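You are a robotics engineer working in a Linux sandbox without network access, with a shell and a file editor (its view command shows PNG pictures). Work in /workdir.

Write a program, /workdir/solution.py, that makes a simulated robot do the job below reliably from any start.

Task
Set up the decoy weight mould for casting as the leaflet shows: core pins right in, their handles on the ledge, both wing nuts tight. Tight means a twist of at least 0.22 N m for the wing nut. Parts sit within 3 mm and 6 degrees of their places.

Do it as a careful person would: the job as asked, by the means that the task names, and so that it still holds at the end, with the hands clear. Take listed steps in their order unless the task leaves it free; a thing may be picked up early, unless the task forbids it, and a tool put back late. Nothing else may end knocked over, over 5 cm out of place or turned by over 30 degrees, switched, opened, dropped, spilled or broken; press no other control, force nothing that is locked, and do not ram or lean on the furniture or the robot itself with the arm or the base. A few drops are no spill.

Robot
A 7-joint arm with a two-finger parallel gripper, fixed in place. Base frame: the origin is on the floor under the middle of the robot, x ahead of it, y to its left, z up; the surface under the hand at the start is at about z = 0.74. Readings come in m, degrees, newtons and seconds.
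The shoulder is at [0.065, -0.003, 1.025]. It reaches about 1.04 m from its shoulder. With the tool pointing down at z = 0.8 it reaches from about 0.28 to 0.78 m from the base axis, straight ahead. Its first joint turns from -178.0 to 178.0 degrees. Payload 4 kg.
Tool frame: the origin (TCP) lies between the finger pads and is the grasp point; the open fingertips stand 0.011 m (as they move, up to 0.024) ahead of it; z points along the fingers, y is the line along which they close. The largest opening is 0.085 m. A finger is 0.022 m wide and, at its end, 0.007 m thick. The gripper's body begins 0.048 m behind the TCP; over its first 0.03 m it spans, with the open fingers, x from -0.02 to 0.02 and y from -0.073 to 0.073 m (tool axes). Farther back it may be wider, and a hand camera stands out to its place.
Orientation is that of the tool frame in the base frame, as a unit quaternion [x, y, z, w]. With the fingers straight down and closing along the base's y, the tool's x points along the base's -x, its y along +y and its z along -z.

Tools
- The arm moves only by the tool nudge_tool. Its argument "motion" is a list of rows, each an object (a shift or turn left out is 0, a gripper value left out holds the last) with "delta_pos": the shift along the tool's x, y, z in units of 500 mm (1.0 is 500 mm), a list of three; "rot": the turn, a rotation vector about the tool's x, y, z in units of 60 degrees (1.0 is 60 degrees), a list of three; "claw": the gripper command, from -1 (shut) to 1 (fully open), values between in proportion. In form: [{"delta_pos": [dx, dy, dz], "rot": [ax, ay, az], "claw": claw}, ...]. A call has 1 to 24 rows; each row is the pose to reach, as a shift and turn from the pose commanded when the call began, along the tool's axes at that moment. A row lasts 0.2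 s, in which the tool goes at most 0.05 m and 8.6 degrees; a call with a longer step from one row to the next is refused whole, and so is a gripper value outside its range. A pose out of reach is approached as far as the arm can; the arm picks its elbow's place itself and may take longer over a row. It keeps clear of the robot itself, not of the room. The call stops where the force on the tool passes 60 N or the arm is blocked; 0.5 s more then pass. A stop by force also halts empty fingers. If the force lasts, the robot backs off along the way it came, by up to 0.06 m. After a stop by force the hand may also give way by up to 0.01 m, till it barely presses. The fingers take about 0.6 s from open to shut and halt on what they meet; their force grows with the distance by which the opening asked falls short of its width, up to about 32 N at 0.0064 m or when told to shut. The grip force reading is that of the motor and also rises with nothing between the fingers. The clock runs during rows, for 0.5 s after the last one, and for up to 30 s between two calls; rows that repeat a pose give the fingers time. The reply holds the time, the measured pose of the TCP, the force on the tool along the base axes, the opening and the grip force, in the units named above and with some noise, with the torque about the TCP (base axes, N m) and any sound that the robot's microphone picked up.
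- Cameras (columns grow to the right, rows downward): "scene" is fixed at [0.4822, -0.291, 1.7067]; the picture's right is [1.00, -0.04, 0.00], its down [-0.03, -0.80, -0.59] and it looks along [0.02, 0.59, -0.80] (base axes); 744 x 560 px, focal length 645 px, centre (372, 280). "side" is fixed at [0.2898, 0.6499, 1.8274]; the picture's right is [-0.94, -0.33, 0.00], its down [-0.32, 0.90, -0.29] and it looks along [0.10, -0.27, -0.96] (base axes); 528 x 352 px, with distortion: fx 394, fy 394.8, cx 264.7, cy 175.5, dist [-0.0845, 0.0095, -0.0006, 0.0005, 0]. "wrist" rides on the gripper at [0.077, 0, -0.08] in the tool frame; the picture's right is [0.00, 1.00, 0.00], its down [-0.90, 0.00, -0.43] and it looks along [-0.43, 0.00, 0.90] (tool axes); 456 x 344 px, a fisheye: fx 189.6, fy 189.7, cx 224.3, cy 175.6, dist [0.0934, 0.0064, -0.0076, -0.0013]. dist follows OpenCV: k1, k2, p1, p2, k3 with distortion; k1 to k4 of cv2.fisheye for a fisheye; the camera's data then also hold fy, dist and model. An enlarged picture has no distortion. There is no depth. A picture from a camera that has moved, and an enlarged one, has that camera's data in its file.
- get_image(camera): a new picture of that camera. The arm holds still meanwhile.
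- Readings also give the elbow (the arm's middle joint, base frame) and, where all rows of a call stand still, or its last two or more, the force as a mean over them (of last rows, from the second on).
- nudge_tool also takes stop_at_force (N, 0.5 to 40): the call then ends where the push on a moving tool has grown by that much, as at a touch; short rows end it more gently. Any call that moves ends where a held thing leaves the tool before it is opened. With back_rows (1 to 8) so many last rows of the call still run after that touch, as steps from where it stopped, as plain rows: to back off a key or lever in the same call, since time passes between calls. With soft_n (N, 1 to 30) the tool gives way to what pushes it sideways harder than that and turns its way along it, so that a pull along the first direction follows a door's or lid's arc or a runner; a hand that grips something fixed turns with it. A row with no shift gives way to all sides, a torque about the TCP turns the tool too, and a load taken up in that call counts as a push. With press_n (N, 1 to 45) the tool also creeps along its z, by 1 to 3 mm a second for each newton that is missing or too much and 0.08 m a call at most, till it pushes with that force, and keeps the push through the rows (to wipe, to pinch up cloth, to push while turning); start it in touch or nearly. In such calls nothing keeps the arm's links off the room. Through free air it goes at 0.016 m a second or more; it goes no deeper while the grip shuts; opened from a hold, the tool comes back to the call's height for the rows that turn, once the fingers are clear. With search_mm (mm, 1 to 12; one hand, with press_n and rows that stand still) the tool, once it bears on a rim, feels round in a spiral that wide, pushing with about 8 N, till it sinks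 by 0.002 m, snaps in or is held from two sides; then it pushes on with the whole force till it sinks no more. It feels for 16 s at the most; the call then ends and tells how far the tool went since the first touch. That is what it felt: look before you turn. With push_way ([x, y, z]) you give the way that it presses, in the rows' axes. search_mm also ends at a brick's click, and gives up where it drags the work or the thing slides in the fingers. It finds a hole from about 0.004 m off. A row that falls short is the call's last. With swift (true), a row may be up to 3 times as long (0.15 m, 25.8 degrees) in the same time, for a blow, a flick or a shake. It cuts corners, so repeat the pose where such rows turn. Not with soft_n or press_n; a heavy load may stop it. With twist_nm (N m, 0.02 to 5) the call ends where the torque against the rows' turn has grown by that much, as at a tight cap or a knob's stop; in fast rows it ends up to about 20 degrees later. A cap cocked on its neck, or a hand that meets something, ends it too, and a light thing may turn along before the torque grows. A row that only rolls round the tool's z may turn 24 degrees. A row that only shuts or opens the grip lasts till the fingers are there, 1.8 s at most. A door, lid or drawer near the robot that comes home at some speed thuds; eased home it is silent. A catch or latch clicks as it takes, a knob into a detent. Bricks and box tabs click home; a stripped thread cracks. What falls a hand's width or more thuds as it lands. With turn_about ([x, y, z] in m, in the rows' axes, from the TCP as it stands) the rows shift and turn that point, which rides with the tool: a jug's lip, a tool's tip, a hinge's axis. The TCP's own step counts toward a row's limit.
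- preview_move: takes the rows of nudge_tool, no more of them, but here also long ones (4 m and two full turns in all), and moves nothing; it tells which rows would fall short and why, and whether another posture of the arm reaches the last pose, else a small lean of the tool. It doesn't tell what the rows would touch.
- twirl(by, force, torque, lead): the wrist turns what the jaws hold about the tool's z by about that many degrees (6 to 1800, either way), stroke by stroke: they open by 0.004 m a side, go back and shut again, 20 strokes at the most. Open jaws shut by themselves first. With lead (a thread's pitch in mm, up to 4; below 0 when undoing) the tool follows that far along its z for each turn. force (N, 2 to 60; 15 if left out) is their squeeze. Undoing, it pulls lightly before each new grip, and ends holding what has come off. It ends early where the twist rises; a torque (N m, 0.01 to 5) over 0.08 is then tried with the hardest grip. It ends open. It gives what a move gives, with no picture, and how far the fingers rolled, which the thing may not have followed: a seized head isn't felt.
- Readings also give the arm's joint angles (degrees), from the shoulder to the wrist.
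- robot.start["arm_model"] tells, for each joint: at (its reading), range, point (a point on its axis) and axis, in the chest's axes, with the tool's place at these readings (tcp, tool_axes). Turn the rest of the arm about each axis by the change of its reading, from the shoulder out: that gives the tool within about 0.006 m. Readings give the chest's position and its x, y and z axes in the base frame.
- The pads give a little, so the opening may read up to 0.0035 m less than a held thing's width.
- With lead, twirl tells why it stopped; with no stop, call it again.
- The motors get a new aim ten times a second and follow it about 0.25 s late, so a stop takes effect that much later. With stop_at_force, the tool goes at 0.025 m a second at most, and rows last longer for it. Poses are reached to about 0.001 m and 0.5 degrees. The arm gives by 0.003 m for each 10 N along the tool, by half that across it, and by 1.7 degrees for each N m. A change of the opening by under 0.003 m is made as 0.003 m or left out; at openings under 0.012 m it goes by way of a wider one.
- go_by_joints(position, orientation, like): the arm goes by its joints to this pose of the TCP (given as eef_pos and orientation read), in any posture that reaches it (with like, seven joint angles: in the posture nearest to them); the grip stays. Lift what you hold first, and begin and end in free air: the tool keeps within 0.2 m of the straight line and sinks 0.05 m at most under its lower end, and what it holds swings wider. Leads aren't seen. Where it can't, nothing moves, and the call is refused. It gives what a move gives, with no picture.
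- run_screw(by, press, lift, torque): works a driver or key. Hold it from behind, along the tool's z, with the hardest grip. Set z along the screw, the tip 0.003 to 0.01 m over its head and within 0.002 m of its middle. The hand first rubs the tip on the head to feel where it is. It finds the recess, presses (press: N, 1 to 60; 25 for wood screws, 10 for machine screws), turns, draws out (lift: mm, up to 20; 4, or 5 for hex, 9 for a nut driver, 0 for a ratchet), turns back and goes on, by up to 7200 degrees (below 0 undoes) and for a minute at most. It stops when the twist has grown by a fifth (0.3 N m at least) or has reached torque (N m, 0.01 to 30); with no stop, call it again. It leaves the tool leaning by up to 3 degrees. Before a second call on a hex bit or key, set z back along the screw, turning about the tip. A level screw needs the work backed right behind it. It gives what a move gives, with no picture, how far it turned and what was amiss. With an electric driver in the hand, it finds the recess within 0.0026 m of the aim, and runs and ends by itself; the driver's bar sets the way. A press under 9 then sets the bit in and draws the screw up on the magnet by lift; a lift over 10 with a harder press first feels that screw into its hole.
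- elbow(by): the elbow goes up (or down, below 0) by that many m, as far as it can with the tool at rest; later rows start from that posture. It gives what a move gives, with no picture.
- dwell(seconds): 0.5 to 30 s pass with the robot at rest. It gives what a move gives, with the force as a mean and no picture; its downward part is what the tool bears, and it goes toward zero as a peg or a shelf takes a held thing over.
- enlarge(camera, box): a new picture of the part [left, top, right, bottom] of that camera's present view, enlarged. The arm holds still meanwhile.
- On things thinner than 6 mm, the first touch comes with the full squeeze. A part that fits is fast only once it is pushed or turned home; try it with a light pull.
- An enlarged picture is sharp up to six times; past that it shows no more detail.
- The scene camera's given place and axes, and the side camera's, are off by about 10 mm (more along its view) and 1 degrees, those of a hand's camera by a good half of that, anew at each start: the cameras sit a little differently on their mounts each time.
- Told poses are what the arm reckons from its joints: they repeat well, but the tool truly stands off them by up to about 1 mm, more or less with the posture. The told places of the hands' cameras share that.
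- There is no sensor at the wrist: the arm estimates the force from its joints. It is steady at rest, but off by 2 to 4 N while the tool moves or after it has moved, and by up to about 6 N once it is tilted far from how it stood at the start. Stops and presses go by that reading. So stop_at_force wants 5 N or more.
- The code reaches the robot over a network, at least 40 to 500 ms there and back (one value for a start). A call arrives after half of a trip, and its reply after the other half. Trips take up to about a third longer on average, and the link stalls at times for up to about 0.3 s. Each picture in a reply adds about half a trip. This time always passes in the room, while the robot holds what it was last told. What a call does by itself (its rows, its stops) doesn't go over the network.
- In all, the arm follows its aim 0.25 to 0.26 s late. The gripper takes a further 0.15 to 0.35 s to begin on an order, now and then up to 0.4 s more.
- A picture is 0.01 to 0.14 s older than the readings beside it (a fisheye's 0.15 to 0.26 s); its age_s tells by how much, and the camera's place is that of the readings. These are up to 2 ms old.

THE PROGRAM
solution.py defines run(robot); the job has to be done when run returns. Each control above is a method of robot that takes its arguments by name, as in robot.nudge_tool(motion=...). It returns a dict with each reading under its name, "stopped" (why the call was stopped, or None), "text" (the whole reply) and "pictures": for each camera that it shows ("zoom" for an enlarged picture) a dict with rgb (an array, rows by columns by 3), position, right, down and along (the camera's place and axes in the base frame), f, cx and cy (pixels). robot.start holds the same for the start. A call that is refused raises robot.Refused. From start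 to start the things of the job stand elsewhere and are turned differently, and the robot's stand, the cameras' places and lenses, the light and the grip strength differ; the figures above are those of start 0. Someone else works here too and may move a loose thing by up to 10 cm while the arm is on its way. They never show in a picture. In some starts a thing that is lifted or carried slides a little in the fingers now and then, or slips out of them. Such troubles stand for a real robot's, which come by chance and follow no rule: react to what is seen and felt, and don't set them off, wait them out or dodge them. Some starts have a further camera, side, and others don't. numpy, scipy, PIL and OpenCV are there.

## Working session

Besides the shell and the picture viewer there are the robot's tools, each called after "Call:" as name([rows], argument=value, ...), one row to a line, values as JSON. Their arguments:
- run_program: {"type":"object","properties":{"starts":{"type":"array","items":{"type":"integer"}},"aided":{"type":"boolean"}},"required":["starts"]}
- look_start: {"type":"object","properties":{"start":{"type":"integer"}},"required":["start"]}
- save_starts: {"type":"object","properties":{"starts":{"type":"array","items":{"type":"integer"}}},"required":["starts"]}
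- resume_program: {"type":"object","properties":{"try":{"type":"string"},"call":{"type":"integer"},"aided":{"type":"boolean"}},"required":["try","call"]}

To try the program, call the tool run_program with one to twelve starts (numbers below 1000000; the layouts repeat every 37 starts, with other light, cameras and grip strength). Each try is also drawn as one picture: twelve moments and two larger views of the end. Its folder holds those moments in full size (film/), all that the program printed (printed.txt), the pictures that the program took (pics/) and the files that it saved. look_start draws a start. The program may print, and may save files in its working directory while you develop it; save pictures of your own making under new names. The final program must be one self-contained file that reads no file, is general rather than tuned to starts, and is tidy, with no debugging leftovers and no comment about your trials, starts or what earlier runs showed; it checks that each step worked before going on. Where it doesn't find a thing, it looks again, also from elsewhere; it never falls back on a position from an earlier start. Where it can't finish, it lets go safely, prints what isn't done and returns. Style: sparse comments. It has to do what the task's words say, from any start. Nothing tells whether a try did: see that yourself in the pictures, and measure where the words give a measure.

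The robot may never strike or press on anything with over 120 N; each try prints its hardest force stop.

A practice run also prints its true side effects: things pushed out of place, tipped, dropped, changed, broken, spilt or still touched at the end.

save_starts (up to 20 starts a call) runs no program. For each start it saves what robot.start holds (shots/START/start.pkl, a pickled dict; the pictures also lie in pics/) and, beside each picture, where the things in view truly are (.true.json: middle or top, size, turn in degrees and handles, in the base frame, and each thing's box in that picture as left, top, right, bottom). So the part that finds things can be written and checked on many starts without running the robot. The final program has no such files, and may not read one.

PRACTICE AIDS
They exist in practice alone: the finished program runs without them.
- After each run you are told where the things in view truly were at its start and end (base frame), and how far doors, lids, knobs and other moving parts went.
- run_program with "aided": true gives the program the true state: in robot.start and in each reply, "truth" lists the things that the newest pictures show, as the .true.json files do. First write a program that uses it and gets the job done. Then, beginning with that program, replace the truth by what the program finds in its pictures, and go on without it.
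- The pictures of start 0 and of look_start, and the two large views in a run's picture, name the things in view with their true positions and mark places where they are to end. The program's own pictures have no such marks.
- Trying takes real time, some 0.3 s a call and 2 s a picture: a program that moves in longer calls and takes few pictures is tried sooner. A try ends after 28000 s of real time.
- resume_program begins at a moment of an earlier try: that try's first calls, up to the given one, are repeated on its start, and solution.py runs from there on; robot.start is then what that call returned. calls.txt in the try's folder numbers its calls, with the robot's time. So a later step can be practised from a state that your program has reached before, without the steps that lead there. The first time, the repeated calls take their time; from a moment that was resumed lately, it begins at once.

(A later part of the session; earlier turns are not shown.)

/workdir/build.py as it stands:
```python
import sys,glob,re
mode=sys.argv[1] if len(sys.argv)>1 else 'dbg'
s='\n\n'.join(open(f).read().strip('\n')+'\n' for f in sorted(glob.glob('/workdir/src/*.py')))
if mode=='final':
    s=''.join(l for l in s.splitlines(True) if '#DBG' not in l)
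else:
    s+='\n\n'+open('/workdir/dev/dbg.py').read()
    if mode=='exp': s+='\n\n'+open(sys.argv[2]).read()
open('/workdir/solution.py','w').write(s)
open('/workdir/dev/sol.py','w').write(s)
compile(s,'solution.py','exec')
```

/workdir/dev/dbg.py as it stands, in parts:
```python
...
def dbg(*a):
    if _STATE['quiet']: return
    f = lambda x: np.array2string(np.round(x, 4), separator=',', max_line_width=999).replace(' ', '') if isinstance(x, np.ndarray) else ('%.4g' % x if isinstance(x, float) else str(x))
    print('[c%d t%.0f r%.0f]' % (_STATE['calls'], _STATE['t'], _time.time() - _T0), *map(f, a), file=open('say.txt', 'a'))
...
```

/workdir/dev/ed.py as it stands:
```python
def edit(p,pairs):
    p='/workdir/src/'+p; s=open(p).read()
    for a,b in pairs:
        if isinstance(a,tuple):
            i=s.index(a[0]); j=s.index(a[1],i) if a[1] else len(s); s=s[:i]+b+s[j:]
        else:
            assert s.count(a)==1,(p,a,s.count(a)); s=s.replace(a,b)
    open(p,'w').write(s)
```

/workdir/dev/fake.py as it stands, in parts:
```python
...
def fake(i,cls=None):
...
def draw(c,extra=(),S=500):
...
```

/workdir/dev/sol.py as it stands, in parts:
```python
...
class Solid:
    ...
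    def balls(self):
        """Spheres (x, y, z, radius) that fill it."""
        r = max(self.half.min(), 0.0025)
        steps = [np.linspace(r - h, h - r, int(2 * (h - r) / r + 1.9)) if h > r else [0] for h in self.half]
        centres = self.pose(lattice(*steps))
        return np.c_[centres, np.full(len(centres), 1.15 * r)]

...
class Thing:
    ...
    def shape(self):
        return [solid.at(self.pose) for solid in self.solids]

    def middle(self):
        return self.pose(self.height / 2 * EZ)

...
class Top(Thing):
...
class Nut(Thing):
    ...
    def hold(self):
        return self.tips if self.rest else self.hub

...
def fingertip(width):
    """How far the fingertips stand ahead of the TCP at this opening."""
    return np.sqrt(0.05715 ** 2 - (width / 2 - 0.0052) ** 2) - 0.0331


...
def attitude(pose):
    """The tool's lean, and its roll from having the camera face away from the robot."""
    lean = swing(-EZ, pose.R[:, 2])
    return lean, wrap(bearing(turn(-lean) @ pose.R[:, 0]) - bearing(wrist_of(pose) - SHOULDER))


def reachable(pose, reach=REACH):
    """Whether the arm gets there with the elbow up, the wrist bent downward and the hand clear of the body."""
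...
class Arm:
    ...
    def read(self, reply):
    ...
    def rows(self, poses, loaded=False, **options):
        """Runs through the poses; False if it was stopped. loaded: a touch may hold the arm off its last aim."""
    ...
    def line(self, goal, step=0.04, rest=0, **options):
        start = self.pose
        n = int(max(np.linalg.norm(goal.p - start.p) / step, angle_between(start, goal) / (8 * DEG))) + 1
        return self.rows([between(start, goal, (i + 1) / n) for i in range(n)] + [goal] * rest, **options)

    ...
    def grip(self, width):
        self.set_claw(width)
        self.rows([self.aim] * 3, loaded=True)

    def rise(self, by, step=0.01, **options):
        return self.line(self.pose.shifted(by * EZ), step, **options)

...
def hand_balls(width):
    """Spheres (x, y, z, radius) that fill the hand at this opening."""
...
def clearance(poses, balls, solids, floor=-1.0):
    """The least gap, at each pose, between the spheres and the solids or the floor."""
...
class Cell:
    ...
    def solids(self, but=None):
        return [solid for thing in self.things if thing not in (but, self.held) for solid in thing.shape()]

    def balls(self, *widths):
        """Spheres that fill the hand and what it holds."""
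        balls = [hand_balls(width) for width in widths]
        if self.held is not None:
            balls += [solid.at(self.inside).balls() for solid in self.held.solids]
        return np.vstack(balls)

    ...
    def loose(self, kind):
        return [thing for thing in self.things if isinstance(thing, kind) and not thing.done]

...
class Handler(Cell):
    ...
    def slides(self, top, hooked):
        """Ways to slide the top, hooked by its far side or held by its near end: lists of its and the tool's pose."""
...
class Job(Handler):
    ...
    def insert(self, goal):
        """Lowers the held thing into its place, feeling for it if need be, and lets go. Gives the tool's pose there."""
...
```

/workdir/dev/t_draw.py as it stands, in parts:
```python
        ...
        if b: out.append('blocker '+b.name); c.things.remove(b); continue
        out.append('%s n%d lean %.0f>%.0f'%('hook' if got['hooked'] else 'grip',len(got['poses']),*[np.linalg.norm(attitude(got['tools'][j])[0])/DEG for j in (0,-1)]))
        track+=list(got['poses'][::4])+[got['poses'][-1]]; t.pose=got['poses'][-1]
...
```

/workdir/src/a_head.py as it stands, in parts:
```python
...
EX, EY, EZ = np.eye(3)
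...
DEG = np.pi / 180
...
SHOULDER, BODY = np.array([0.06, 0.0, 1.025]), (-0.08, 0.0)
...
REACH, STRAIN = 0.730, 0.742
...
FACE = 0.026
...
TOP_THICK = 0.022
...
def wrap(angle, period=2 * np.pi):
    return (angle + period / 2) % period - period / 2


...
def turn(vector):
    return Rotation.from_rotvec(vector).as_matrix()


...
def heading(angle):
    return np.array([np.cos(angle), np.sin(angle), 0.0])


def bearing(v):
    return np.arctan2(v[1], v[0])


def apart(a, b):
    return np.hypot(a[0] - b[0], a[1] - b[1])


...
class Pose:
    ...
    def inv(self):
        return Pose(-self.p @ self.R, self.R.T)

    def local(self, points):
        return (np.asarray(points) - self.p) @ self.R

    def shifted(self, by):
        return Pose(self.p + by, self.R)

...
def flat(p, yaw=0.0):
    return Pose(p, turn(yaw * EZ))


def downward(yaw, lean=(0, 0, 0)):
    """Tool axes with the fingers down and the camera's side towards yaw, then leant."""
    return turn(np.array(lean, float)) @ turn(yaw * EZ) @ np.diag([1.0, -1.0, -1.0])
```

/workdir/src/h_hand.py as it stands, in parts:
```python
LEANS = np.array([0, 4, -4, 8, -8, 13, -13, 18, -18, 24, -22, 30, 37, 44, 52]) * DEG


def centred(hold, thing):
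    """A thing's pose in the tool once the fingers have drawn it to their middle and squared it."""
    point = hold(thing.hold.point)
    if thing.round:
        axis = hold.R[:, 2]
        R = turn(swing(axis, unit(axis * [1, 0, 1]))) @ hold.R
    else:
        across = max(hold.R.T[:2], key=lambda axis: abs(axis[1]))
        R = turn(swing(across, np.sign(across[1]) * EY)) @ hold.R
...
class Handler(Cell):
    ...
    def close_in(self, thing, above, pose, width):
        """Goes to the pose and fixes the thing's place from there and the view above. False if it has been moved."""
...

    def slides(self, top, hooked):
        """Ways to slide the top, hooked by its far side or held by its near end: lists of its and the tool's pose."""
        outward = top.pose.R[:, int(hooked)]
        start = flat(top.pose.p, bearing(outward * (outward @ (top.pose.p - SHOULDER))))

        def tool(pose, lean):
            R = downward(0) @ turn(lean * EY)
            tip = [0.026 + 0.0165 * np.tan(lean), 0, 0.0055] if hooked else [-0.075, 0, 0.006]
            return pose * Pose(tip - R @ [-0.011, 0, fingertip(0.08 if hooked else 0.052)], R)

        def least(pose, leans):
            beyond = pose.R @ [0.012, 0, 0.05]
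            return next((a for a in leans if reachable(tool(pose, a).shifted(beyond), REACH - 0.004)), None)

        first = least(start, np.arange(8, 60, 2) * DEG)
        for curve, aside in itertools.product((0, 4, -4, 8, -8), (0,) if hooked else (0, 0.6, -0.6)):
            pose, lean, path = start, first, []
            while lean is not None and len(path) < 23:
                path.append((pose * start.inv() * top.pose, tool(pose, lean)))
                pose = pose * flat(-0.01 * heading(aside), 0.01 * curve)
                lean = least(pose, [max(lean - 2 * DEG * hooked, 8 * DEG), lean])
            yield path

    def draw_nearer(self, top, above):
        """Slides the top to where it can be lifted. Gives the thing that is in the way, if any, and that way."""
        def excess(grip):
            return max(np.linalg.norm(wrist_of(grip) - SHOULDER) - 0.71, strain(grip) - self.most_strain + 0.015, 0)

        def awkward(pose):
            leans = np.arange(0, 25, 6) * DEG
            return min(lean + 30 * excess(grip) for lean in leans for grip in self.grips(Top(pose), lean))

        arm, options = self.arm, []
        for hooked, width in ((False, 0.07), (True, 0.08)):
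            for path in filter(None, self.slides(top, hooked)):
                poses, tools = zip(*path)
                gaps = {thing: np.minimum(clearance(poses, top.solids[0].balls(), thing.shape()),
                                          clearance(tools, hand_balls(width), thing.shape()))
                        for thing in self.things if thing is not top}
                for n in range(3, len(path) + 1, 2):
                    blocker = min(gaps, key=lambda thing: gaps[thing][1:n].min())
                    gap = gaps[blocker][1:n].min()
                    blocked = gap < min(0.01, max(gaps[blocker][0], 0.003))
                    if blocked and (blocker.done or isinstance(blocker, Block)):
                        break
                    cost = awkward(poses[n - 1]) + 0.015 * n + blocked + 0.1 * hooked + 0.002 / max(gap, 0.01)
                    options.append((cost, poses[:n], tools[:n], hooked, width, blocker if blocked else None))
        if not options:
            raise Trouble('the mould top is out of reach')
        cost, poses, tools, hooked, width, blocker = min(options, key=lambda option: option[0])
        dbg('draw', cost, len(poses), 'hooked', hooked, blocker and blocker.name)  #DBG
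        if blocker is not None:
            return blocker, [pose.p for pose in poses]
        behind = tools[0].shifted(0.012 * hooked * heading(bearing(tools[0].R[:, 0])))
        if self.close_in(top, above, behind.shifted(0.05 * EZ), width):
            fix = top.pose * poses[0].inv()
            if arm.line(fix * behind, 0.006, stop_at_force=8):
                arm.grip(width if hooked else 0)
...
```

View /workdir/runs/028_start161/film.png

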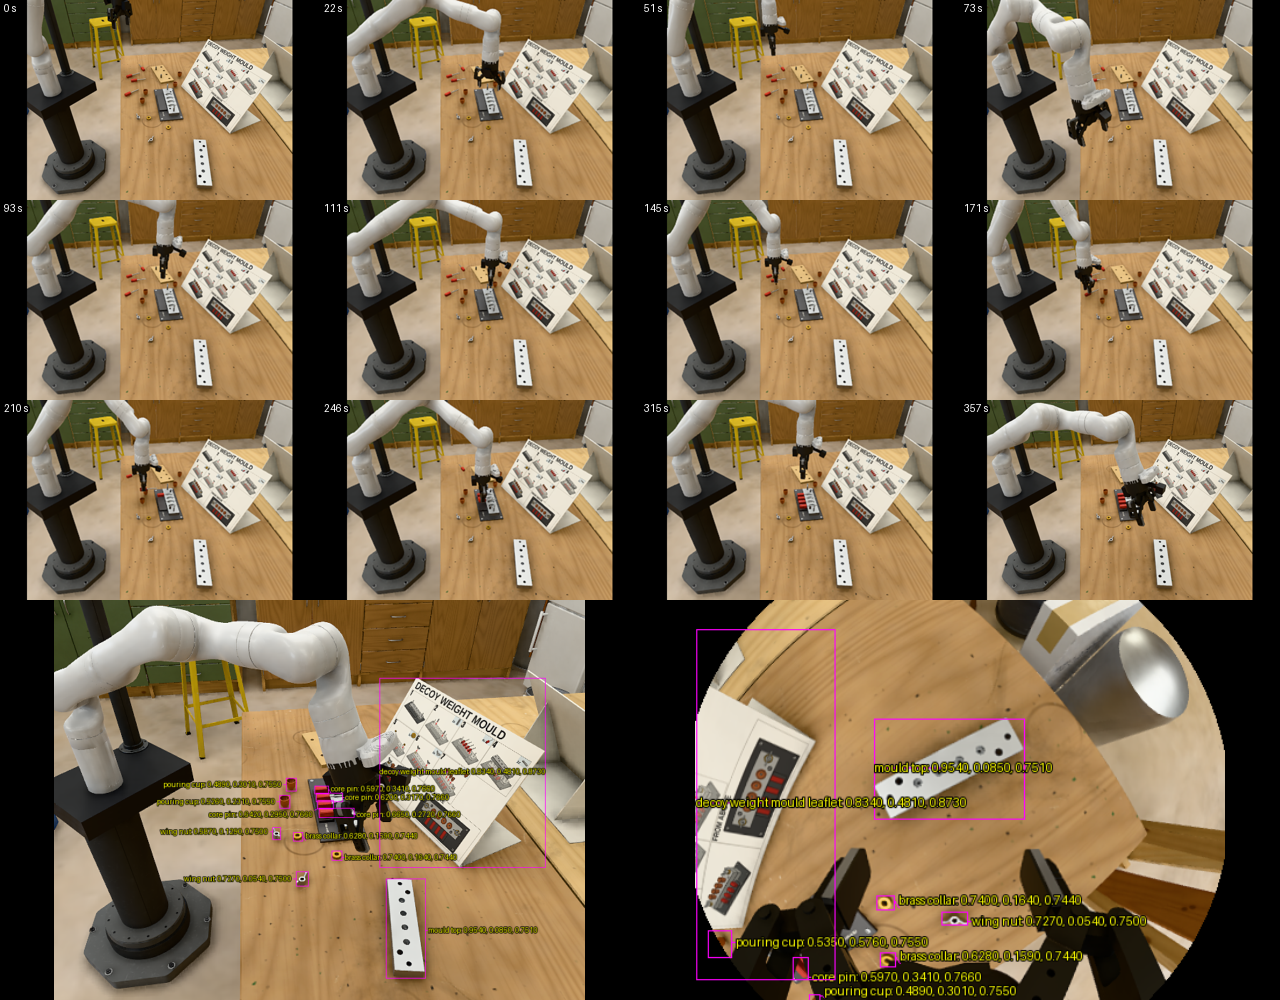

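```bash
cd /workdir && python3 build.py && cat dev/fake.py && cd dev && python3 t_draw.py
```

```text
from tools import *
LAY=pickle.load(open('/workdir/dev/layouts.pkl','rb'))
def fake(i,cls=None):
    c=object.__new__(cls or Handler); L=LAY[i]
    c.bench=BENCH; c.base=Base(Pose(*L['base'])); c.leaflet=Leaflet(Pose(*L['foot'])); c.base.done=c.leaflet.done=True
    c.things=[c.base,c.leaflet]; c.held=c.inside=c.lost=c.before=None; c.spots=np.zeros((0,3)); c.most_strain=STRAIN; c.setbacks=0
    K={k.name:k for k in KINDS}
    for u in L['things']:
        k=K.get(u['name'])
        if k is None: continue
        p=flat([*u['centre'][:2],u['foot_top_z'][0]],u['yaw']*DEG)
        if k is Core: p=p*Pose([0,-.0275,0])
        c.things.append(k(p,0,1.5))
    return c
def draw(c,extra=(),S=500):
    im=np.full((int(1.5*S),int(1.4*S),3),235,np.uint8); f=lambda p:(int((p[0]+.3)*S),int((1.0-p[1])*S))
    for r in (.3,.72): cv2.circle(im,f(SHOULDER),int(r*S),(180,180,180),1)
    for t in c.things:
        col={Top:(0,0,255),Base:(0,0,0),Leaflet:(0,160,0),Block:(200,200,100)}.get(type(t),(200,0,0))
        for s in t.shape()[:3 if not isinstance(t,Leaflet) else 1]:
            P=s.pose(np.array(list(itertools.product(*[(-h,h) for h in s.half]))))
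            cv2.polylines(im,[cv2.convexHull(np.array([f(p) for p in P]))],True,col,1)
    for pose in extra:
        cv2.polylines(im,[np.array([f(p) for p in pose(np.array([[.105,.026,0],[-.105,.026,0],[-.105,-.026,0],[.105,-.026,0]]))])],True,(255,0,255),1)
    return im
if __name__=='__main__':
    ims=[]
    for i in range(20):
        c=fake(i); t=c.loose(Top)
        if not t: print(i,'no top'); continue
        t=t[0]; M=c.base.pose; d=t.pose.p-SHOULDER
        plan=c.plan(t,[M*flat([0,0,0],a*DEG) for a in (0,180)],.046)
        print(i,'r %.3f'%np.hypot(*d[:2]),'angle from radial %.0f'%(wrap(bearing(t.pose.R[:,0])-bearing(d),np.pi)/DEG),'mould r %.3f'%apart(M.p,SHOULDER),'ang %.0f'%(wrap(bearing(M.R[:,0])-bearing(M.p-SHOULDER),np.pi)/DEG),'lean %.0f'%(np.linalg.norm(attitude(plan[0])[0])/DEG) if plan else 'NONE')
        if not plan: ims.append((i,draw(c)))
    mont.mont([a[1] for a in ims],'/workdir/m1.png',4,460,labels=[str(a[0]) for a in ims])
0 ['hook n11 lean 24>8', 'lean 0 strain 0.700/0.598'] 0.1s
1 ['hook n7 lean 20>8', 'lean 0 strain 0.706/0.636'] 0.3s
2 ['lean 13 strain 0.734/0.490'] 0.0s
3 ['grip n13 lean 12>12', 'lean 0 strain 0.694/0.618'] 0.4s
4 ['grip n15 lean 14>14', 'lean 0 strain 0.708/0.551'] 0.4s
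5 ['lean 0 strain 0.664/0.566'] 0.0s
6 ['lean 0 strain 0.571/0.565'] 0.0s
7 ['hook n7 lean 18>8', 'lean 0 strain 0.705/0.553'] 0.1s
8 ['blocker wing nut', 'blocker brass collar', 'hook n21 lean 50>10', 'lean 0 strain 0.706/0.598'] 0.3s
9 ['grip n23 lean 26>26', 'lean 8 strain 0.736/0.699'] 0.3s
10 ['lean 0 strain 0.712/0.592'] 0.0s
11 ['lean 24 strain 0.739/0.542'] 0.0s
12 ['lean 18 strain 0.739/0.640'] 0.0sTraceback (most recent call last):
  File "/workdir/dev/t_draw.py", line 18, in <module>
    b,way=c.draw_nearer(t,None)
          ~~~~~~~~~~~~~^^^^^^^^
  File "/workdir/dev/sol.py", line 1611, in draw_nearer
    raise Trouble('the mould top is out of reach')
sol.Trouble: the mould top is out of reach
```

```bash
cd /workdir/dev && cat > /tmp/t1.py <<'EOF'
import sys; sys.path.insert(0,'/workdir/dev')
from fake import *
for i in range(20):
    c=fake(i,Job)
    if not c.loose(Top): print(i,'none'); continue
    t=c.loose(Top)[0]; d=t.pose.p-SHOULDER; M=c.base.pose
    print(i,'r %.3f'%np.hypot(*d[:2]),'off radial %.0f'%(wrap(bearing(t.pose.R[:,0])-bearing(d),np.pi)/DEG),'in mould frame',np.round(M.local(t.pose.p)[:2],3),'yaw %.0f'%(wrap(bearing(t.pose.R[:,0])-bearing(M.R[:,0]),np.pi)/DEG),'mould',np.round(M.p[:2],2),round(bearing(M.R[:,0])/DEG))
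c=fake(13,Job); c.things=[t for t in c.things if not isinstance(t,(Pin,Core))]
top=c.loose(Top)[0]
for hooked,width in ((False,.07),(True,.08)):
    for path in c.slides(top,hooked):
        if not path: print(hooked,'empty'); continue
        poses,tools=zip(*path)
        gaps={thing:np.minimum(clearance(poses,top.solids[0].balls(),thing.shape()),clearance(tools,hand_balls(width),thing.shape())) for thing in c.things if thing is not top}
        b=min(gaps,key=lambda t:gaps[t][:4].min())
        print(hooked,len(path),'lean',np.linalg.norm(attitude(tools[0])[0])/DEG,b.name,np.round(gaps[b][:6],3), np.round(clearance(tools[:4],hand_balls(width),b.shape()),3))
cv2.imwrite('/workdir/m1.png',draw(c))
EOF
python3 /tmp/t1.py
```

```text
0 r 0.794 off radial -82 in mould frame [0.355 0.064] yaw -27 mould [0.54 0.36] -44
1 r 0.764 off radial -67 in mould frame [0.283 0.003] yaw -14 mould [0.61 0.31] -45
2 r 0.760 off radial 46 in mould frame [0.36  0.115] yaw -82 mould [ 0.54 -0.11] -90
3 r 0.803 off radial 43 in mould frame [0.389 0.017] yaw -86 mould [0.58 0.33] -47
4 r 0.825 off radial 30 in mould frame [0.383 0.075] yaw 76 mould [0.55 0.24] -43
5 r 0.664 off radial -31 in mould frame [ 0.273 -0.071] yaw 12 mould [0.56 0.27] -40
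6 r 0.571 off radial 29 in mould frame [ 0.19  -0.022] yaw -79 mould [0.63 0.02] -90
7 r 0.764 off radial -85 in mould frame [0.279 0.09 ] yaw -32 mould [0.56 0.24] -46
8 r 0.905 off radial 86 in mould frame [0.385 0.111] yaw -47 mould [0.61 0.23] -44
9 r 0.911 off radial 7 in mould frame [0.365 0.017] yaw 55 mould [0.71 0.29] -46
10 r 0.712 off radial 19 in mould frame [0.318 0.008] yaw 76 mould [0.52 0.37] -45
11 r 0.790 off radial 41 in mould frame [0.369 0.003] yaw 82 mould [0.58 0.21] -45
12 r 0.789 off radial 19 in mould frame [ 0.398 -0.025] yaw 70 mould [0.58 0.39] -44
13 r 0.898 off radial -61 in mould frame [0.372 0.041] yaw -11 mould [0.66 0.32] -45
14 r 0.797 off radial -73 in mould frame [0.34  0.094] yaw -20 mould [0.54 0.29] -45
15 r 0.830 off radial 86 in mould frame [0.407 0.059] yaw -55 mould [ 0.52 -0.25] -91
16 r 0.533 off radial -46 in mould frame [ 0.043 -0.139] yaw 23 mould [0.61 0.35] -44
17 r 0.741 off radial -60 in mould frame [0.294 0.03 ] yaw -5 mould [0.56 0.32] -45
18 r 0.720 off radial -61 in mould frame [0.353 0.09 ] yaw -13 mould [ 0.51 -0.11] -88
19 r 0.839 off radial 28 in mould frame [0.385 0.088] yaw 79 mould [0.56 0.31] -44
False empty
False empty
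False empty
False empty
False empty
False empty
False empty
False empty
False empty
False empty
False empty
False empty
False empty
False empty
False empty
True empty
True empty
True empty
True empty
True empty
```

```bash
cd /workdir && cat > /tmp/e1.py <<'EOF'
import sys; sys.path.insert(0,'/workdir/dev')
from ed import edit
edit('h_hand.py',[
("""30, 37, 44, 52]) * DEG

""","""30, 37, 44, 52]) * DEG

# Ways to slide the mould top: held by its near end, hooked by its far side, or swung inward by shut fingers behind
# its near end. axis: the top's axis along which it is drawn. touch: where the fingertips meet it, along that axis and
# towards its near end. steps: how it may shift and turn in one row.
Slide = namedtuple('Slide', 'axis touch width cost steps')
HELD = Slide(0, (-0.075, 0), 0.07, 0, [(0.01 * heading(a), 0.04 * k) for k in (0, 1, -1, 2, -2) for a in (0, 0.6, -0.6)])
HOOKED = Slide(1, (0.026, 0), 0.08, 0.1, [(0.01 * EX, 0.04 * k) for k in (0, 1, -1, 2, -2)])
SWUNG = Slide(1, (0.032, 0.08), 0, 0.5, [(0.0047 * EX, 0.067)])

"""),
(("    def slides(self, top, hooked):","    def draw_nearer("),
'''    def slides(self, top, style):
        """Paths along which the top can be slid in that style: lists of its and the tool's pose."""
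        axis, out = top.pose.R[:, style.axis], top.pose.p - SHOULDER
        start = flat(top.pose.p, bearing(axis * (axis @ out)))
        near, hook = np.copysign(1, -start.R[:, 1] @ out), style is not HELD

        def tool(pose, lean):
            point = pose([style.touch[0], near * style.touch[1], 0.006])
            yaw = bearing(point - SHOULDER if style is SWUNG else pose.R[:, 0])
            R = downward(yaw) @ turn(lean * EY)
            point += hook * (TOP_THICK - 0.006) * np.tan(lean) * heading(yaw)
            return Pose(point - R @ [-0.011, 0, fingertip(style.width if hook else Top.hold.width)], R)

        def least(pose, leans):
            beyond = pose.R @ [0.012, 0, 0.05]
            return next((a for a in leans if reachable(tool(pose, a).shifted(beyond), REACH - 0.004)), None)

        first = least(start, np.arange(8, 60, 2) * DEG)
        for shift, angle in style.steps:
            pose, lean, path = start, first, []
            while lean is not None and len(path) < (13 if style is SWUNG else 23):
                path.append((pose * start.inv() * top.pose, tool(pose, lean)))
                pose = pose * flat(-shift, near * angle)
                lean = least(pose, [max(lean - 2 * DEG * hook, 8 * DEG), lean])
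            yield path

'''),
("""        for hooked, width in ((False, 0.07), (True, 0.08)):
            for path in filter(None, self.slides(top, hooked)):
""","""        for style in (HELD, HOOKED, SWUNG):
            for path in filter(None, self.slides(top, style)):
"""),
("clearance(tools, hand_balls(width), thing.shape()))","clearance(tools, hand_balls(style.width), thing.shape()))"),
("blocked + 0.1 * hooked + 0.002","blocked + style.cost + 0.002"),
("tools[:n], hooked, width, blocker if","tools[:n], style, blocker if"),
(("        cost, poses, tools, hooked, width, blocker = min(",None),
'''        cost, poses, tools, style, blocker = min(options, key=lambda option: option[0])
        dbg('draw', cost, len(poses), style.touch, blocker and blocker.name)  #DBG
        if blocker is not None:
            return blocker, [pose.p for pose in poses]
        axis = top.pose.R[:, style.axis]
        back = np.sign(axis @ (top.pose.p - SHOULDER)) * EY * style.axis
        behind = tools[0].shifted(0.012 * top.pose.R @ back)
        if self.close_in(top, above, behind.shifted(0.05 * EZ), style.width):
            fix = top.pose * poses[0].inv()
            if arm.line(fix * behind, 0.006, stop_at_force=8):
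                arm.grip(0 if style is HELD else style.width)
                arm.rows([fix * tool for tool in tools], stop_at_force=25)
                top.pose = arm.pose * tools[-1].inv() * poses[-1]
                arm.grip(style.width)
                arm.line(arm.pose.shifted(0.006 * top.pose.R @ back), loaded=True)
            arm.rise(0.05, 0.02, loaded=True)
        return None, []
'''),
])
EOF
python3 /tmp/e1.py && grep -n "width or \|if width" src/*.py; python3 build.py && cd dev && sed -i "s/'hook' if got\['hooked'\] else 'grip'/{HELD.cost:'grip',HOOKED.cost:'hook',SWUNG.cost:'swing'}[got['style'].cost]/" t_draw.py && python3 t_draw.py
```

```text
src/g_cell.py:39:        balls = self.balls(arm.width, width or arm.width)
src/g_cell.py:66:            if width is not None:
0 ['hook n11 lean 24>8', 'lean 0 strain 0.700/0.598'] 0.2s
1 ['hook n7 lean 20>8', 'lean 0 strain 0.706/0.636'] 0.3s
2 ['lean 13 strain 0.734/0.490'] 0.0s
3 ['grip n13 lean 12>12', 'lean 0 strain 0.694/0.618'] 0.5s
4 ['grip n15 lean 14>14', 'lean 0 strain 0.708/0.551'] 0.4s
5 ['lean 0 strain 0.664/0.566'] 0.0s
6 ['lean 0 strain 0.571/0.565'] 0.0s
7 ['hook n7 lean 18>8', 'lean 0 strain 0.705/0.553'] 0.2s
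8 ['blocker wing nut', 'blocker brass collar', 'hook n21 lean 50>10', 'lean 0 strain 0.706/0.598'] 0.4s
9 ['grip n23 lean 26>26', 'lean 8 strain 0.736/0.699'] 0.4s
10 ['lean 0 strain 0.712/0.592'] 0.0s
11 ['lean 24 strain 0.739/0.542'] 0.0s
12 ['lean 18 strain 0.739/0.640'] 0.0s
13 ['swing n13 lean 38>18', 'grip n15 lean 18>18', 'lean 8 strain 0.736/0.678'] 0.4s
14 ['hook n9 lean 26>12', 'lean 4 strain 0.718/0.558'] 0.2s
15 ['hook n11 lean 32>14', 'lean 8 strain 0.721/0.509'] 0.2s
16 ['lean 0 strain 0.533/0.654'] 0.0s
17 ['lean 8 strain 0.729/0.586'] 0.0s
18 ['lean 4 strain 0.714/0.462'] 0.0s
19 ['grip n17 lean 16>16', 'lean 0 strain 0.702/0.583'] 0.4s
```

```bash
cd /workdir && cat > /tmp/e1.py <<'EOF'
import sys; sys.path.insert(0,'/workdir/dev')
from ed import edit
edit('g_cell.py',[("balls = self.balls(arm.width, width or arm.width)","balls = self.balls(arm.width, arm.width if width is None else width)")])
edit('h_hand.py',[
("""        axis = top.pose.R[:, style.axis]
        back = np.sign(axis @ (top.pose.p - SHOULDER)) * EY * style.axis
        behind = tools[0].shifted(0.012 * top.pose.R @ back)
""","""        far = 0 if style is HELD else np.sign(top.pose.local(tools[0].p)[1])
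        behind = tools[0].shifted(0.012 * far * top.pose.R[:, 1])
"""),
("arm.pose.shifted(0.006 * top.pose.R @ back)","arm.pose.shifted(0.006 * far * top.pose.R[:, 1])"),
("np.sign(top.pose.local(tools[0].p)[1])","-np.sign(top.pose.local(SHOULDER)[1])"),
("""HELD = Slide(0, (-0.075, 0), 0.07, 0, [(0.01 * heading(a), 0.04 * k) for k in (0, 1, -1, 2, -2) for a in (0, 0.6, -0.6)])
HOOKED = Slide(1, (0.026, 0), 0.08, 0.1, [(0.01 * EX, 0.04 * k) for k in (0, 1, -1, 2, -2)])
""","""CURVES = 0, 0.04, -0.04, 0.08, -0.08
HELD = Slide(0, (-0.075, 0), 0.07, 0, [(0.01 * heading(a), curve) for curve in CURVES for a in (0, 0.6, -0.6)])
HOOKED = Slide(1, (0.026, 0), 0.08, 0.1, [(0.01 * EX, curve) for curve in CURVES])
"""),
])
EOF
python3 /tmp/e1.py && python3 build.py && cat > dev/t_far.py <<'EOF'
from fake import *
import sys, inspect
from multiprocessing import Pool
def one(seed):
    g=np.random.default_rng(seed); i=int(g.integers(20))
    c=fake(i,Job); c.things=[t for t in c.things if not isinstance(t,(Pin,Core,Top))]
    M=c.base.pose
    for _ in range(200):
        p=M([g.uniform(.18,.43),g.uniform(-.1,.125),-FACE]); t=Top(flat(p,g.uniform(0,np.pi)),0,1.5)
        big=[s for u in c.things if isinstance(u,(Base,Leaflet,Block)) for s in u.shape()]
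        if clearance([t.pose],t.solids[0].balls(),big)[0]>.025: break
    c.things=[u for u in c.things if u.done or isinstance(u,Block) or clearance([t.pose],t.solids[0].balls(),u.shape())[0]>.02]+[t]
    d=t.pose.p-SHOULDER; r=np.hypot(*d[:2]); phi=abs(wrap(bearing(t.pose.R[:,0])-bearing(d),np.pi)/DEG)
    goals=[M*flat([0,0,0],a*DEG) for a in (0,180)]; out=[]
    for k in range(8):
        plan=c.plan(t,goals,.046,0,Top.most_lean)
        if plan: return seed,i,r,phi,out,True
        if apart(t.middle(),SHOULDER)<=.7: return seed,i,r,phi,out+['near'],None
        got={}
        def close_in(*a): got.update(inspect.currentframe().f_back.f_locals); return False
        c.close_in=close_in; c.arm=None
        try: b,way=c.draw_nearer(t,None)
        except Trouble: return seed,i,r,phi,out+['oor'],False
        if b: out.append('B'); c.things.remove(b); continue
        out.append('%s%d/%.0f'%({HELD.cost:'grip',HOOKED.cost:'hook',SWUNG.cost:'swing'}[got['style'].cost],len(got['poses']),np.linalg.norm(attitude(got['tools'][0])[0])/DEG))
        t.pose=got['poses'][-1]
    return seed,i,r,phi,out,False
if __name__=='__main__':
    with Pool(4) as P: R=P.map(one,range(int(sys.argv[1])))
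    print(len(R),'ok',sum(x[-1] is True for x in R),'near',sum(x[-1] is None for x in R),'fail',sum(x[-1] is False for x in R),'swing',sum(any('swing' in o for o in x[4]) for x in R),'steps',np.bincount([len(x[4]) for x in R]))
    for x in sorted([x for x in R if x[-1] is not True or len(x[4])>4],key=lambda x:x[2])[:45]: print(x[0],x[1],'r %.3f phi %.0f'%x[2:4],' '.join(x[4]),x[5])
EOF
cd dev && nproc && time python3 t_far.py 800
```

```text
2
800 ok 795 near 0 fail 5 swing 16 steps [499 266  29   6]
256 8 r 0.943 phi 82 oor False
314 9 r 0.946 phi 82 oor False
439 9 r 0.953 phi 77 oor False
395 9 r 0.960 phi 78 oor False
238 13 r 0.969 phi 81 oor False
real	0m53.874s
user	1m40.541s
sys	0m0.169s
```

Call:
run_program(starts=[161,198,235,193,194,200], aided=true)

```text
start 161: the program ran to its end; ended at 1133 s after 589 calls; force stops 0; side effects: none; picture: runs/029_start161/film.png
truly, at the start (base frame, m): guide pin middle [0.38, 0.537, 0.76], turned -34.0 degrees; guide pin middle [0.463, 0.481, 0.76], turned -34.0 degrees; core pin middle [0.276, 0.511, 0.748], turned 63.0 degrees; pouring cup middle [0.576, 0.464, 0.755], turned 18.0 degrees; core pin middle [0.3, 0.406, 0.748], turned -20.0 degrees; pouring cup middle [0.535, 0.576, 0.755], turned 179.0 degrees; core pin middle [0.364, 0.383, 0.748], turned -38.0 degrees; pouring cup middle [0.526, 0.231, 0.755], turned -47.0 degrees; core pin middle [0.421, 0.264, 0.748], turned -13.0 degrees; pouring cup middle [0.489, 0.301, 0.755], turned -42.0 degrees; mould top middle [0.954, 0.085, 0.751], turned -56.0 degrees; brass collar middle [0.74, 0.164, 0.744], turned 66.0 degrees; brass collar middle [0.628, 0.159, 0.744], turned 174.0 degrees; wing nut middle [0.587, 0.129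, 0.75], turned 156.0 degrees; wing nut middle [0.727, 0.054, 0.75], turned -89.0 degrees; pin block middle [0.433, 0.527, 0.746], turned -34.0 degrees
truly, at the end (base frame, m): guide pin middle [0.683, 0.259, 0.766], turned -78.0 degrees; core pin middle [0.665, 0.272, 0.766], turned -45.0 degrees; pouring cup middle [0.609, 0.352, 0.794], turned -6.0 degrees; core pin middle [0.642, 0.295, 0.766], turned -46.0 degrees; pouring cup middle [0.677, 0.284, 0.794], turned 105.0 degrees; core pin middle [0.62, 0.317, 0.766], turned -45.0 degrees; pouring cup middle [0.632, 0.329, 0.794], turned -106.0 degrees; core pin middle [0.597, 0.34, 0.766], turned -46.0 degrees; pouring cup middle [0.654, 0.307, 0.794], turned -97.0 degrees; mould top middle [0.643, 0.318, 0.777], turned -45.0 degrees; brass collar middle [0.708, 0.253, 0.792], turned 65.0 degrees; brass collar middle [0.578, 0.384, 0.792], turned -170.0 degrees; wing nut middle [0.578, 0.383, 0.806], turned -56.0 degrees; wing nut middle [0.708, 0.253, 0.806], turned -77.0 degrees; decoy weight mould leaflet middle [0.834, 0.481, 0.873], turned -26.0 degrees; pin block middle [0.433, 0.527, 0.746], turned -34.0 degrees
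The mould is set up.

start 198: the program ran to its end; ended at 1066 s after 464 calls; force stops 0; side effects: none; picture: runs/029_start198/film.png
truly, at the start (base frame, m): guide pin middle [0.38, 0.537, 0.76], turned -34.0 degrees; guide pin middle [0.463, 0.481, 0.76], turned -34.0 degrees; core pin middle [0.276, 0.511, 0.748], turned 63.0 degrees; pouring cup middle [0.576, 0.464, 0.755], turned 18.0 degrees; core pin middle [0.3, 0.406, 0.748], turned -20.0 degrees; pouring cup middle [0.535, 0.576, 0.755], turned 179.0 degrees; core pin middle [0.364, 0.383, 0.748], turned -38.0 degrees; pouring cup middle [0.526, 0.231, 0.755], turned -47.0 degrees; core pin middle [0.421, 0.264, 0.748], turned -13.0 degrees; pouring cup middle [0.489, 0.301, 0.755], turned -42.0 degrees; mould top middle [0.954, 0.085, 0.751], turned -56.0 degrees; brass collar middle [0.74, 0.164, 0.744], turned 66.0 degrees; brass collar middle [0.628, 0.159, 0.744], turned 174.0 degrees; wing nut middle [0.587, 0.129, 0.75], turned 156.0 degrees; wing nut middle [0.727, 0.054, 0.75], turned -89.0 degrees; pin block middle [0.433, 0.527, 0.746], turned -34.0 degrees
truly, at the end (base frame, m): guide pin middle [0.683, 0.259, 0.766], turned -64.0 degrees; guide pin middle [0.604, 0.378, 0.766], turned -50.0 degrees; core pin middle [0.666, 0.272, 0.766], turned -45.0 degrees; pouring cup middle [0.61, 0.353, 0.794], turned 2.0 degrees; core pin middle [0.642, 0.295, 0.766], turned -46.0 degrees; pouring cup middle [0.678, 0.284, 0.794], turned 104.0 degrees; core pin middle [0.62, 0.317, 0.766], turned -46.0 degrees; pouring cup middle [0.633, 0.33, 0.794], turned -97.0 degrees; core pin middle [0.597, 0.34, 0.766], turned -46.0 degrees; pouring cup middle [0.656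, 0.308, 0.794], turned -96.0 degrees; mould top middle [0.644, 0.319, 0.777], turned 135.0 degrees; brass collar middle [0.709, 0.253, 0.792], turned 63.0 degrees; brass collar middle [0.578, 0.383, 0.792], turned -169.0 degrees; wing nut middle [0.578, 0.383, 0.806], turned -58.0 degrees; wing nut middle [0.708, 0.253, 0.806], turned -74.0 degrees; decoy weight mould leaflet middle [0.834, 0.481, 0.873], turned -26.0 degrees
The mould is set up.

start 235: the program ran to its end; ended at 874 s after 470 calls; force stops 0; side effects: none; picture: runs/029_start235/film.png
truly, at the start (base frame, m): guide pin middle [0.38, 0.537, 0.76], turned -34.0 degrees; guide pin middle [0.463, 0.481, 0.76], turned -34.0 degrees; core pin middle [0.276, 0.511, 0.748], turned 63.0 degrees; pouring cup middle [0.576, 0.464, 0.755], turned 18.0 degrees; core pin middle [0.3, 0.406, 0.748], turned -20.0 degrees; pouring cup middle [0.535, 0.576, 0.755], turned 179.0 degrees; core pin middle [0.364, 0.383, 0.748], turned -38.0 degrees; pouring cup middle [0.526, 0.231, 0.755], turned -47.0 degrees; core pin middle [0.421, 0.264, 0.748], turned -13.0 degrees; pouring cup middle [0.489, 0.301, 0.755], turned -42.0 degrees; mould top middle [0.954, 0.085, 0.751], turned -56.0 degrees; brass collar middle [0.74, 0.164, 0.744], turned 66.0 degrees; brass collar middle [0.628, 0.159, 0.744], turned 174.0 degrees; wing nut middle [0.587, 0.129, 0.75], turned 156.0 degrees; wing nut middle [0.727, 0.054, 0.75], turned -89.0 degrees
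truly, at the end (base frame, m): guide pin middle [0.683, 0.259, 0.766], turned -75.0 degrees; guide pin middle [0.604, 0.378, 0.766], turned -49.0 degrees; core pin middle [0.665, 0.272, 0.766], turned -45.0 degrees; pouring cup middle [0.61, 0.352, 0.794], turned -7.0 degrees; core pin middle [0.643, 0.295, 0.766], turned -45.0 degrees; pouring cup middle [0.678, 0.285, 0.794], turned 105.0 degrees; core pin middle [0.62, 0.317, 0.766], turned -45.0 degrees; pouring cup middle [0.633, 0.33, 0.794], turned -106.0 degrees; core pin middle [0.597, 0.34, 0.766], turned -45.0 degrees; pouring cup middle [0.655, 0.307, 0.794], turned -96.0 degrees; mould top middle [0.644, 0.318, 0.777], turned -45.0 degrees; brass collar middle [0.709, 0.254, 0.792], turned 66.0 degrees; brass collar middle [0.579, 0.384, 0.792], turned -170.0 degrees; wing nut middle [0.578, 0.383, 0.806], turned -51.0 degrees; wing nut middle [0.708, 0.253, 0.806], turned -37.0 degrees; decoy weight mould leaflet middle [0.834, 0.481, 0.873], turned -26.0 degrees
The mould is set up.

start 193: the program ran to its end; ended at 1047 s after 583 calls; force stops 0; side effects: none; picture: runs/029_start193/film.png
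truly, at the start (base frame, m): guide pin middle [0.369, 0.521, 0.76], turned -65.0 degrees; guide pin middle [0.662, 0.328, 0.756], turned -177.0 degrees; core pin middle [0.279, 0.412, 0.748], turned 97.0 degrees; pouring cup middle [0.506, 0.168, 0.755], turned -47.0 degrees; core pin middle [0.32, 0.339, 0.748], turned -56.0 degrees; pouring cup middle [0.511, 0.437, 0.751], turned -63.0 degrees; core pin middle [0.352, 0.298, 0.748], turned -42.0 degrees; pouring cup middle [0.417, 0.205, 0.755], turned 119.0 degrees; core pin middle [0.392, 0.266, 0.748], turned -42.0 degrees; pouring cup middle [0.621, 0.438, 0.755], turned -161.0 degrees; mould top middle [0.964, 0.046, 0.751], turned -91.0 degrees; brass collar middle [0.764, 0.066, 0.744], turned 146.0 degrees; brass collar middle [0.761, 0.293, 0.744], turned 22.0 degrees; wing nut middle [0.742, 0.014, 0.75], turned -120.0 degrees; wing nut middle [0.751, -0.136, 0.75], turned -52.0 degrees; pin block middle [0.41, 0.485, 0.746], turned -65.0 degrees
truly, at the end (base frame, m): guide pin middle [0.683, 0.189, 0.766], turned -107.0 degrees; core pin middle [0.666, 0.202, 0.766], turned -45.0 degrees; pouring cup middle [0.61, 0.281, 0.794], turned -38.0 degrees; core pin middle [0.643, 0.224, 0.766], turned -46.0 degrees; pouring cup middle [0.678, 0.214, 0.794], turned -89.0 degrees; core pin middle [0.62, 0.247, 0.766], turned -46.0 degrees; pouring cup middle [0.655, 0.237, 0.794], turned 59.0 degrees; core pin middle [0.597, 0.27, 0.766], turned -46.0 degrees; pouring cup middle [0.633, 0.259, 0.794], turned 126.0 degrees; mould top middle [0.644, 0.248, 0.777], turned -45.0 degrees; brass collar middle [0.709, 0.184, 0.792], turned 158.0 degrees; brass collar middle [0.579, 0.313, 0.792], turned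 22.0 degrees; wing nut middle [0.578, 0.313, 0.806], turned -82.0 degrees; wing nut middle [0.708, 0.183, 0.806], turned 79.0 degrees; decoy weight mould leaflet middle [0.855, 0.451, 0.873], turned -49.0 degrees; pin block middle [0.41, 0.485, 0.746], turned -65.0 degrees
The mould is set up.

start 194: the program ran to its end; ended at 1112 s after 603 calls; force stops 0; side effects: none; picture: runs/029_start194/film.png
truly, at the start (base frame, m): guide pin middle [0.509, 0.533, 0.76], turned -60.0 degrees; guide pin middle [0.559, 0.446, 0.76], turned -60.0 degrees; core pin middle [0.252, 0.419, 0.748], turned -160.0 degrees; pouring cup middle [0.453, 0.207, 0.755], turned 112.0 degrees; core pin middle [0.354, 0.394, 0.748], turned -73.0 degrees; pouring cup middle [0.306, 0.568, 0.755], turned 30.0 degrees; core pin middle [0.413, 0.364, 0.748], turned -41.0 degrees; pouring cup middle [0.78, 0.292, 0.755], turned -141.0 degrees; core pin middle [0.455, 0.287, 0.748], turned -28.0 degrees; pouring cup middle [0.582, 0.19, 0.755], turned 79.0 degrees; mould top middle [0.97, 0.034, 0.751], turned -171.0 degrees; brass collar middle [0.829, 0.313, 0.744], turned -13.0 degrees; brass collar middle [0.616, 0.063, 0.744], turned -103.0 degrees; wing nut middle [0.704, -0.011, 0.75], turned 144.0 degrees; wing nut middle [0.714, 0.047, 0.75], turned -32.0 degrees
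truly, at the end (base frame, m): guide pin middle [0.718, 0.223, 0.766], turned -90.0 degrees; core pin middle [0.7, 0.237, 0.766], turned -45.0 degrees; pouring cup middle [0.69, 0.271, 0.794], turned 18.0 degrees; core pin middle [0.677, 0.259, 0.766], turned -45.0 degrees; pouring cup middle [0.713, 0.249, 0.794], turned -59.0 degrees; core pin middle [0.655, 0.282, 0.766], turned -46.0 degrees; pouring cup middle [0.668, 0.295, 0.794], turned -78.0 degrees; core pin middle [0.633, 0.305, 0.766], turned -46.0 degrees; pouring cup middle [0.644, 0.317, 0.794], turned 97.0 degrees; mould top middle [0.679, 0.283, 0.777], turned 135.0 degrees; brass collar middle [0.614, 0.348, 0.792], turned 2.0 degrees; brass collar middle [0.745, 0.218, 0.792], turned -90.0 degrees; wing nut middle [0.744, 0.218, 0.806], turned -112.0 degrees; wing nut middle [0.614, 0.348, 0.806], turned 114.0 degrees; pin block middle [0.553, 0.5, 0.746], turned -60.0 degrees; decoy weight mould leaflet middle [0.933, 0.434, 0.873], turned -43.0 degrees
The mould is set up.

start 200: the program ran to its end; ended at 938 s after 523 calls; force stops 0; side effects: none; picture: runs/029_start200/film.png
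truly, at the start (base frame, m): guide pin middle [0.488, 0.086, 0.76], turned -94.0 degrees; guide pin middle [0.452, -0.062, 0.756], turned 151.0 degrees; core pin middle [0.362, 0.127, 0.748], turned -68.0 degrees; pouring cup middle [0.351, 0.205, 0.755], turned 94.0 degrees; core pin middle [0.397, 0.066, 0.748], turned -91.0 degrees; pouring cup middle [0.644, -0.019, 0.755], turned -154.0 degrees; core pin middle [0.369, -0.024, 0.748], turned -122.0 degrees; pouring cup middle [0.64, -0.147, 0.755], turned -66.0 degrees; core pin middle [0.392, -0.115, 0.748], turned -83.0 degrees; pouring cup middle [0.628, -0.234, 0.755], turned -110.0 degrees; mould top middle [0.568, -0.656, 0.751], turned -146.0 degrees; brass collar middle [0.561, -0.481, 0.744], turned -167.0 degrees; brass collar middle [0.404, -0.439, 0.744], turned 26.0 degrees; wing nut middle [0.371, -0.515, 0.75], turned 76.0 degrees; wing nut middle [0.438, -0.621, 0.75], turned 96.0 degrees; pin block middle [0.507, 0.035, 0.746], turned -94.0 degrees
truly, at the end (base frame, m): guide pin middle [0.516, -0.3, 0.766], turned -154.0 degrees; core pin middle [0.513, -0.278, 0.766], turned -90.0 degrees; pouring cup middle [0.531, -0.278, 0.794], turned -7.0 degrees; core pin middle [0.513, -0.246, 0.766], turned -91.0 degrees; pouring cup middle [0.531, -0.246, 0.794], turned 129.0 degrees; core pin middle [0.513, -0.214, 0.766], turned -91.0 degrees; pouring cup middle [0.531, -0.213, 0.794], turned -127.0 degrees; core pin middle [0.513, -0.182, 0.766], turned -90.0 degrees; pouring cup middle [0.531, -0.182, 0.794], turned -111.0 degrees; mould top middle [0.531, -0.23, 0.777], turned -90.0 degrees; brass collar middle [0.53, -0.322, 0.792], turned -152.0 degrees; brass collar middle [0.531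, -0.138, 0.792], turned 57.0 degrees; wing nut middle [0.53, -0.138, 0.806], turned -131.0 degrees; wing nut middle [0.53, -0.322, 0.806], turned -135.0 degrees; decoy weight mould leaflet middle [0.809, -0.156, 0.873], turned -85.0 degrees; pin block middle [0.507, 0.035, 0.746], turned -94.0 degrees
The mould is set up.
```

```bash
cd /workdir && for d in runs/029_start*; do echo "== $d"; grep -E "TROUBLE|draw|thud|crack|stopped in" $d/say.txt | grep -v "force on the tool changed" | grep -v "torque against" | sed -E 's/ t[0-9]+ r[0-9]+\]/]/; s/ to \[[^]]*\]//; s/ T \[[^]]*\]//; s/ q \[[^]]*\]//' | cut -c1-150 | head -14; grep -E " twist " $d/say.txt | awk '{print $1,$(NF-1)}' | tr '\n' ' ' | python3 -c "
import sys,re
L=re.findall(r'\[c(\d+) \[([^\]]*)\]',sys.stdin.read())
for i,(c,v) in enumerate(L):
    if i+1==len(L) or int(L[i+1][0])>int(c)+12: print('  final twists',c,v)
"; done
```

```text
== runs/029_start161
[c151] draw 0.8075 15 (0.026, 0) None
[c156] draw 3.13 13 (0.032, 0.08) None
[c166] draw 0.6112 17 (-0.075, 0) None
[c253] rows 14 {'twist_nm': 0.7} err [-0.1,-0.3,0.1] [5.000e-01,1.000e-01,1.464e+02] F [-0.7,0.3,-0.3] w 0.016 stopped in row 4: the torque grew by th
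  final twists 253 0.,0.07
  final twists 425 0.,0.28,0.64,0.54,0.58
  final twists 511 0.,0.3,0.4,0.6,0.73
== runs/029_start193
[c153] draw 1.615 21 (0.026, 0) wing nut
[c167] draw 1.615 21 (0.026, 0) brass collar
[c181] draw 0.4845 23 (0.026, 0) None
[c185] draw 0.4232 19 (0.026, 0) None
[c196] draw 0.3502 13 (0.026, 0) None
[c206] draw 0.2854 9 (0.026, 0) None
[c530] rows 4 {'press_n': 8, 'search_mm': 3, 'push_way': [-0.0038670588435452445, 0.001028813791709242, 0.9999919936669904]} err [4.8,-1.6,-8.8] [0.2,
[c533] TROUBLE a pouring cup sits askew in the fingers
  final twists 350 0.,0.16,0.25,0.36,0.42,0.64
  final twists 444 0.39,0.32,0.32,0.6,0.66,0.62
== runs/029_start194
[c165] draw 0.6084 23 (-0.075, 0) None
[c216] rows 5 {'stop_at_force': 20} err [0.3,-0.7,-1.7] [0.,0.,0.] F [0.9,1.7,-0.9] w 0 stopped in row 5: the held thing left the tool 
[c217] TROUBLE a brass collar slipped out of the fingers
[c253] rows 24  err [-69.9,-85.7,-56.2] [-0.3,-0.1,-18.9] F [1.,0.7,-1.8] w 0 stopped in row 11: the held thing left the tool 
[c254] TROUBLE a wing nut slipped out of the fingers
[c465] rows 23  err [-61.5,-66.3,-28.] [-0.3,-0.1,-5.4] F [1.5,1.1,-0.4] w 0 stopped in row 10: the held thing left the tool 
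[c466] TROUBLE a pouring cup slipped out of the fingers
[c480] TROUBLE a pouring cup sits askew in the fingers
[c547] rows 24  err [-128.4,-36.4,-40.4] [0.3,0.4,27.5] F [1.2,2.,-1.3] w 0 stopped in row 10: the held thing left the tool 
[c548] TROUBLE a pouring cup slipped out of the fingers
[c574] rows 4 {'press_n': 8, 'search_mm': 3, 'push_way': [0.004381461354470031, 0.0009047147246324595, 0.999989992093754]} err [-1.3,-0.8,-7.1] [0.1,-
  final twists 343 0.,0.23,0.52,0.61,0.7
  final twists 431 0.18,0.,0.09,0.57,0.65,0.64
== runs/029_start198
[c151] draw 0.8093 15 (0.026, 0) None
  final twists 296 0.,0.01,0.36,0.4,0.62
  final twists 385 0.,0.22,0.42,0.52,0.58
== runs/029_start200
[c152] draw 0.6451 11 (0.026, 0) None
[c162] draw 0.5675 9 (0.026, 0) None
[c238] rows 24  err [-0.3,-15.5,0.8] [0.,0.,-6.4] F [0.3,1.2,1.1] w 0 stopped in row 23: the held thing left the tool 
[c239] TROUBLE a wing nut slipped out of the fingers
[c344] rows 17  err [22.5,-43.8,-21.3] [0.1,0.4,-12.1] F [-0.1,0.3,-1.1] w 0 stopped in row 9: the held thing left the tool 
[c345] TROUBLE a wing nut slipped out of the fingers
  final twists 326 0.,0.04,0.12,0.77,0.78,0.64
  final twists 390 0.,0.38,0.3
  final twists 445 0.,0.22,0.47,0.54,0.34
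== runs/029_start235
[c152] draw 3.174 13 (0.032, 0.08) None
[c162] draw 0.465 19 (-0.075, 0) None
  final twists 308 0.,0.36,0.38,0.36,0.4,0.54
  final twists 391 -0.,0.05,0.36,0.5,0.39,0.53
```

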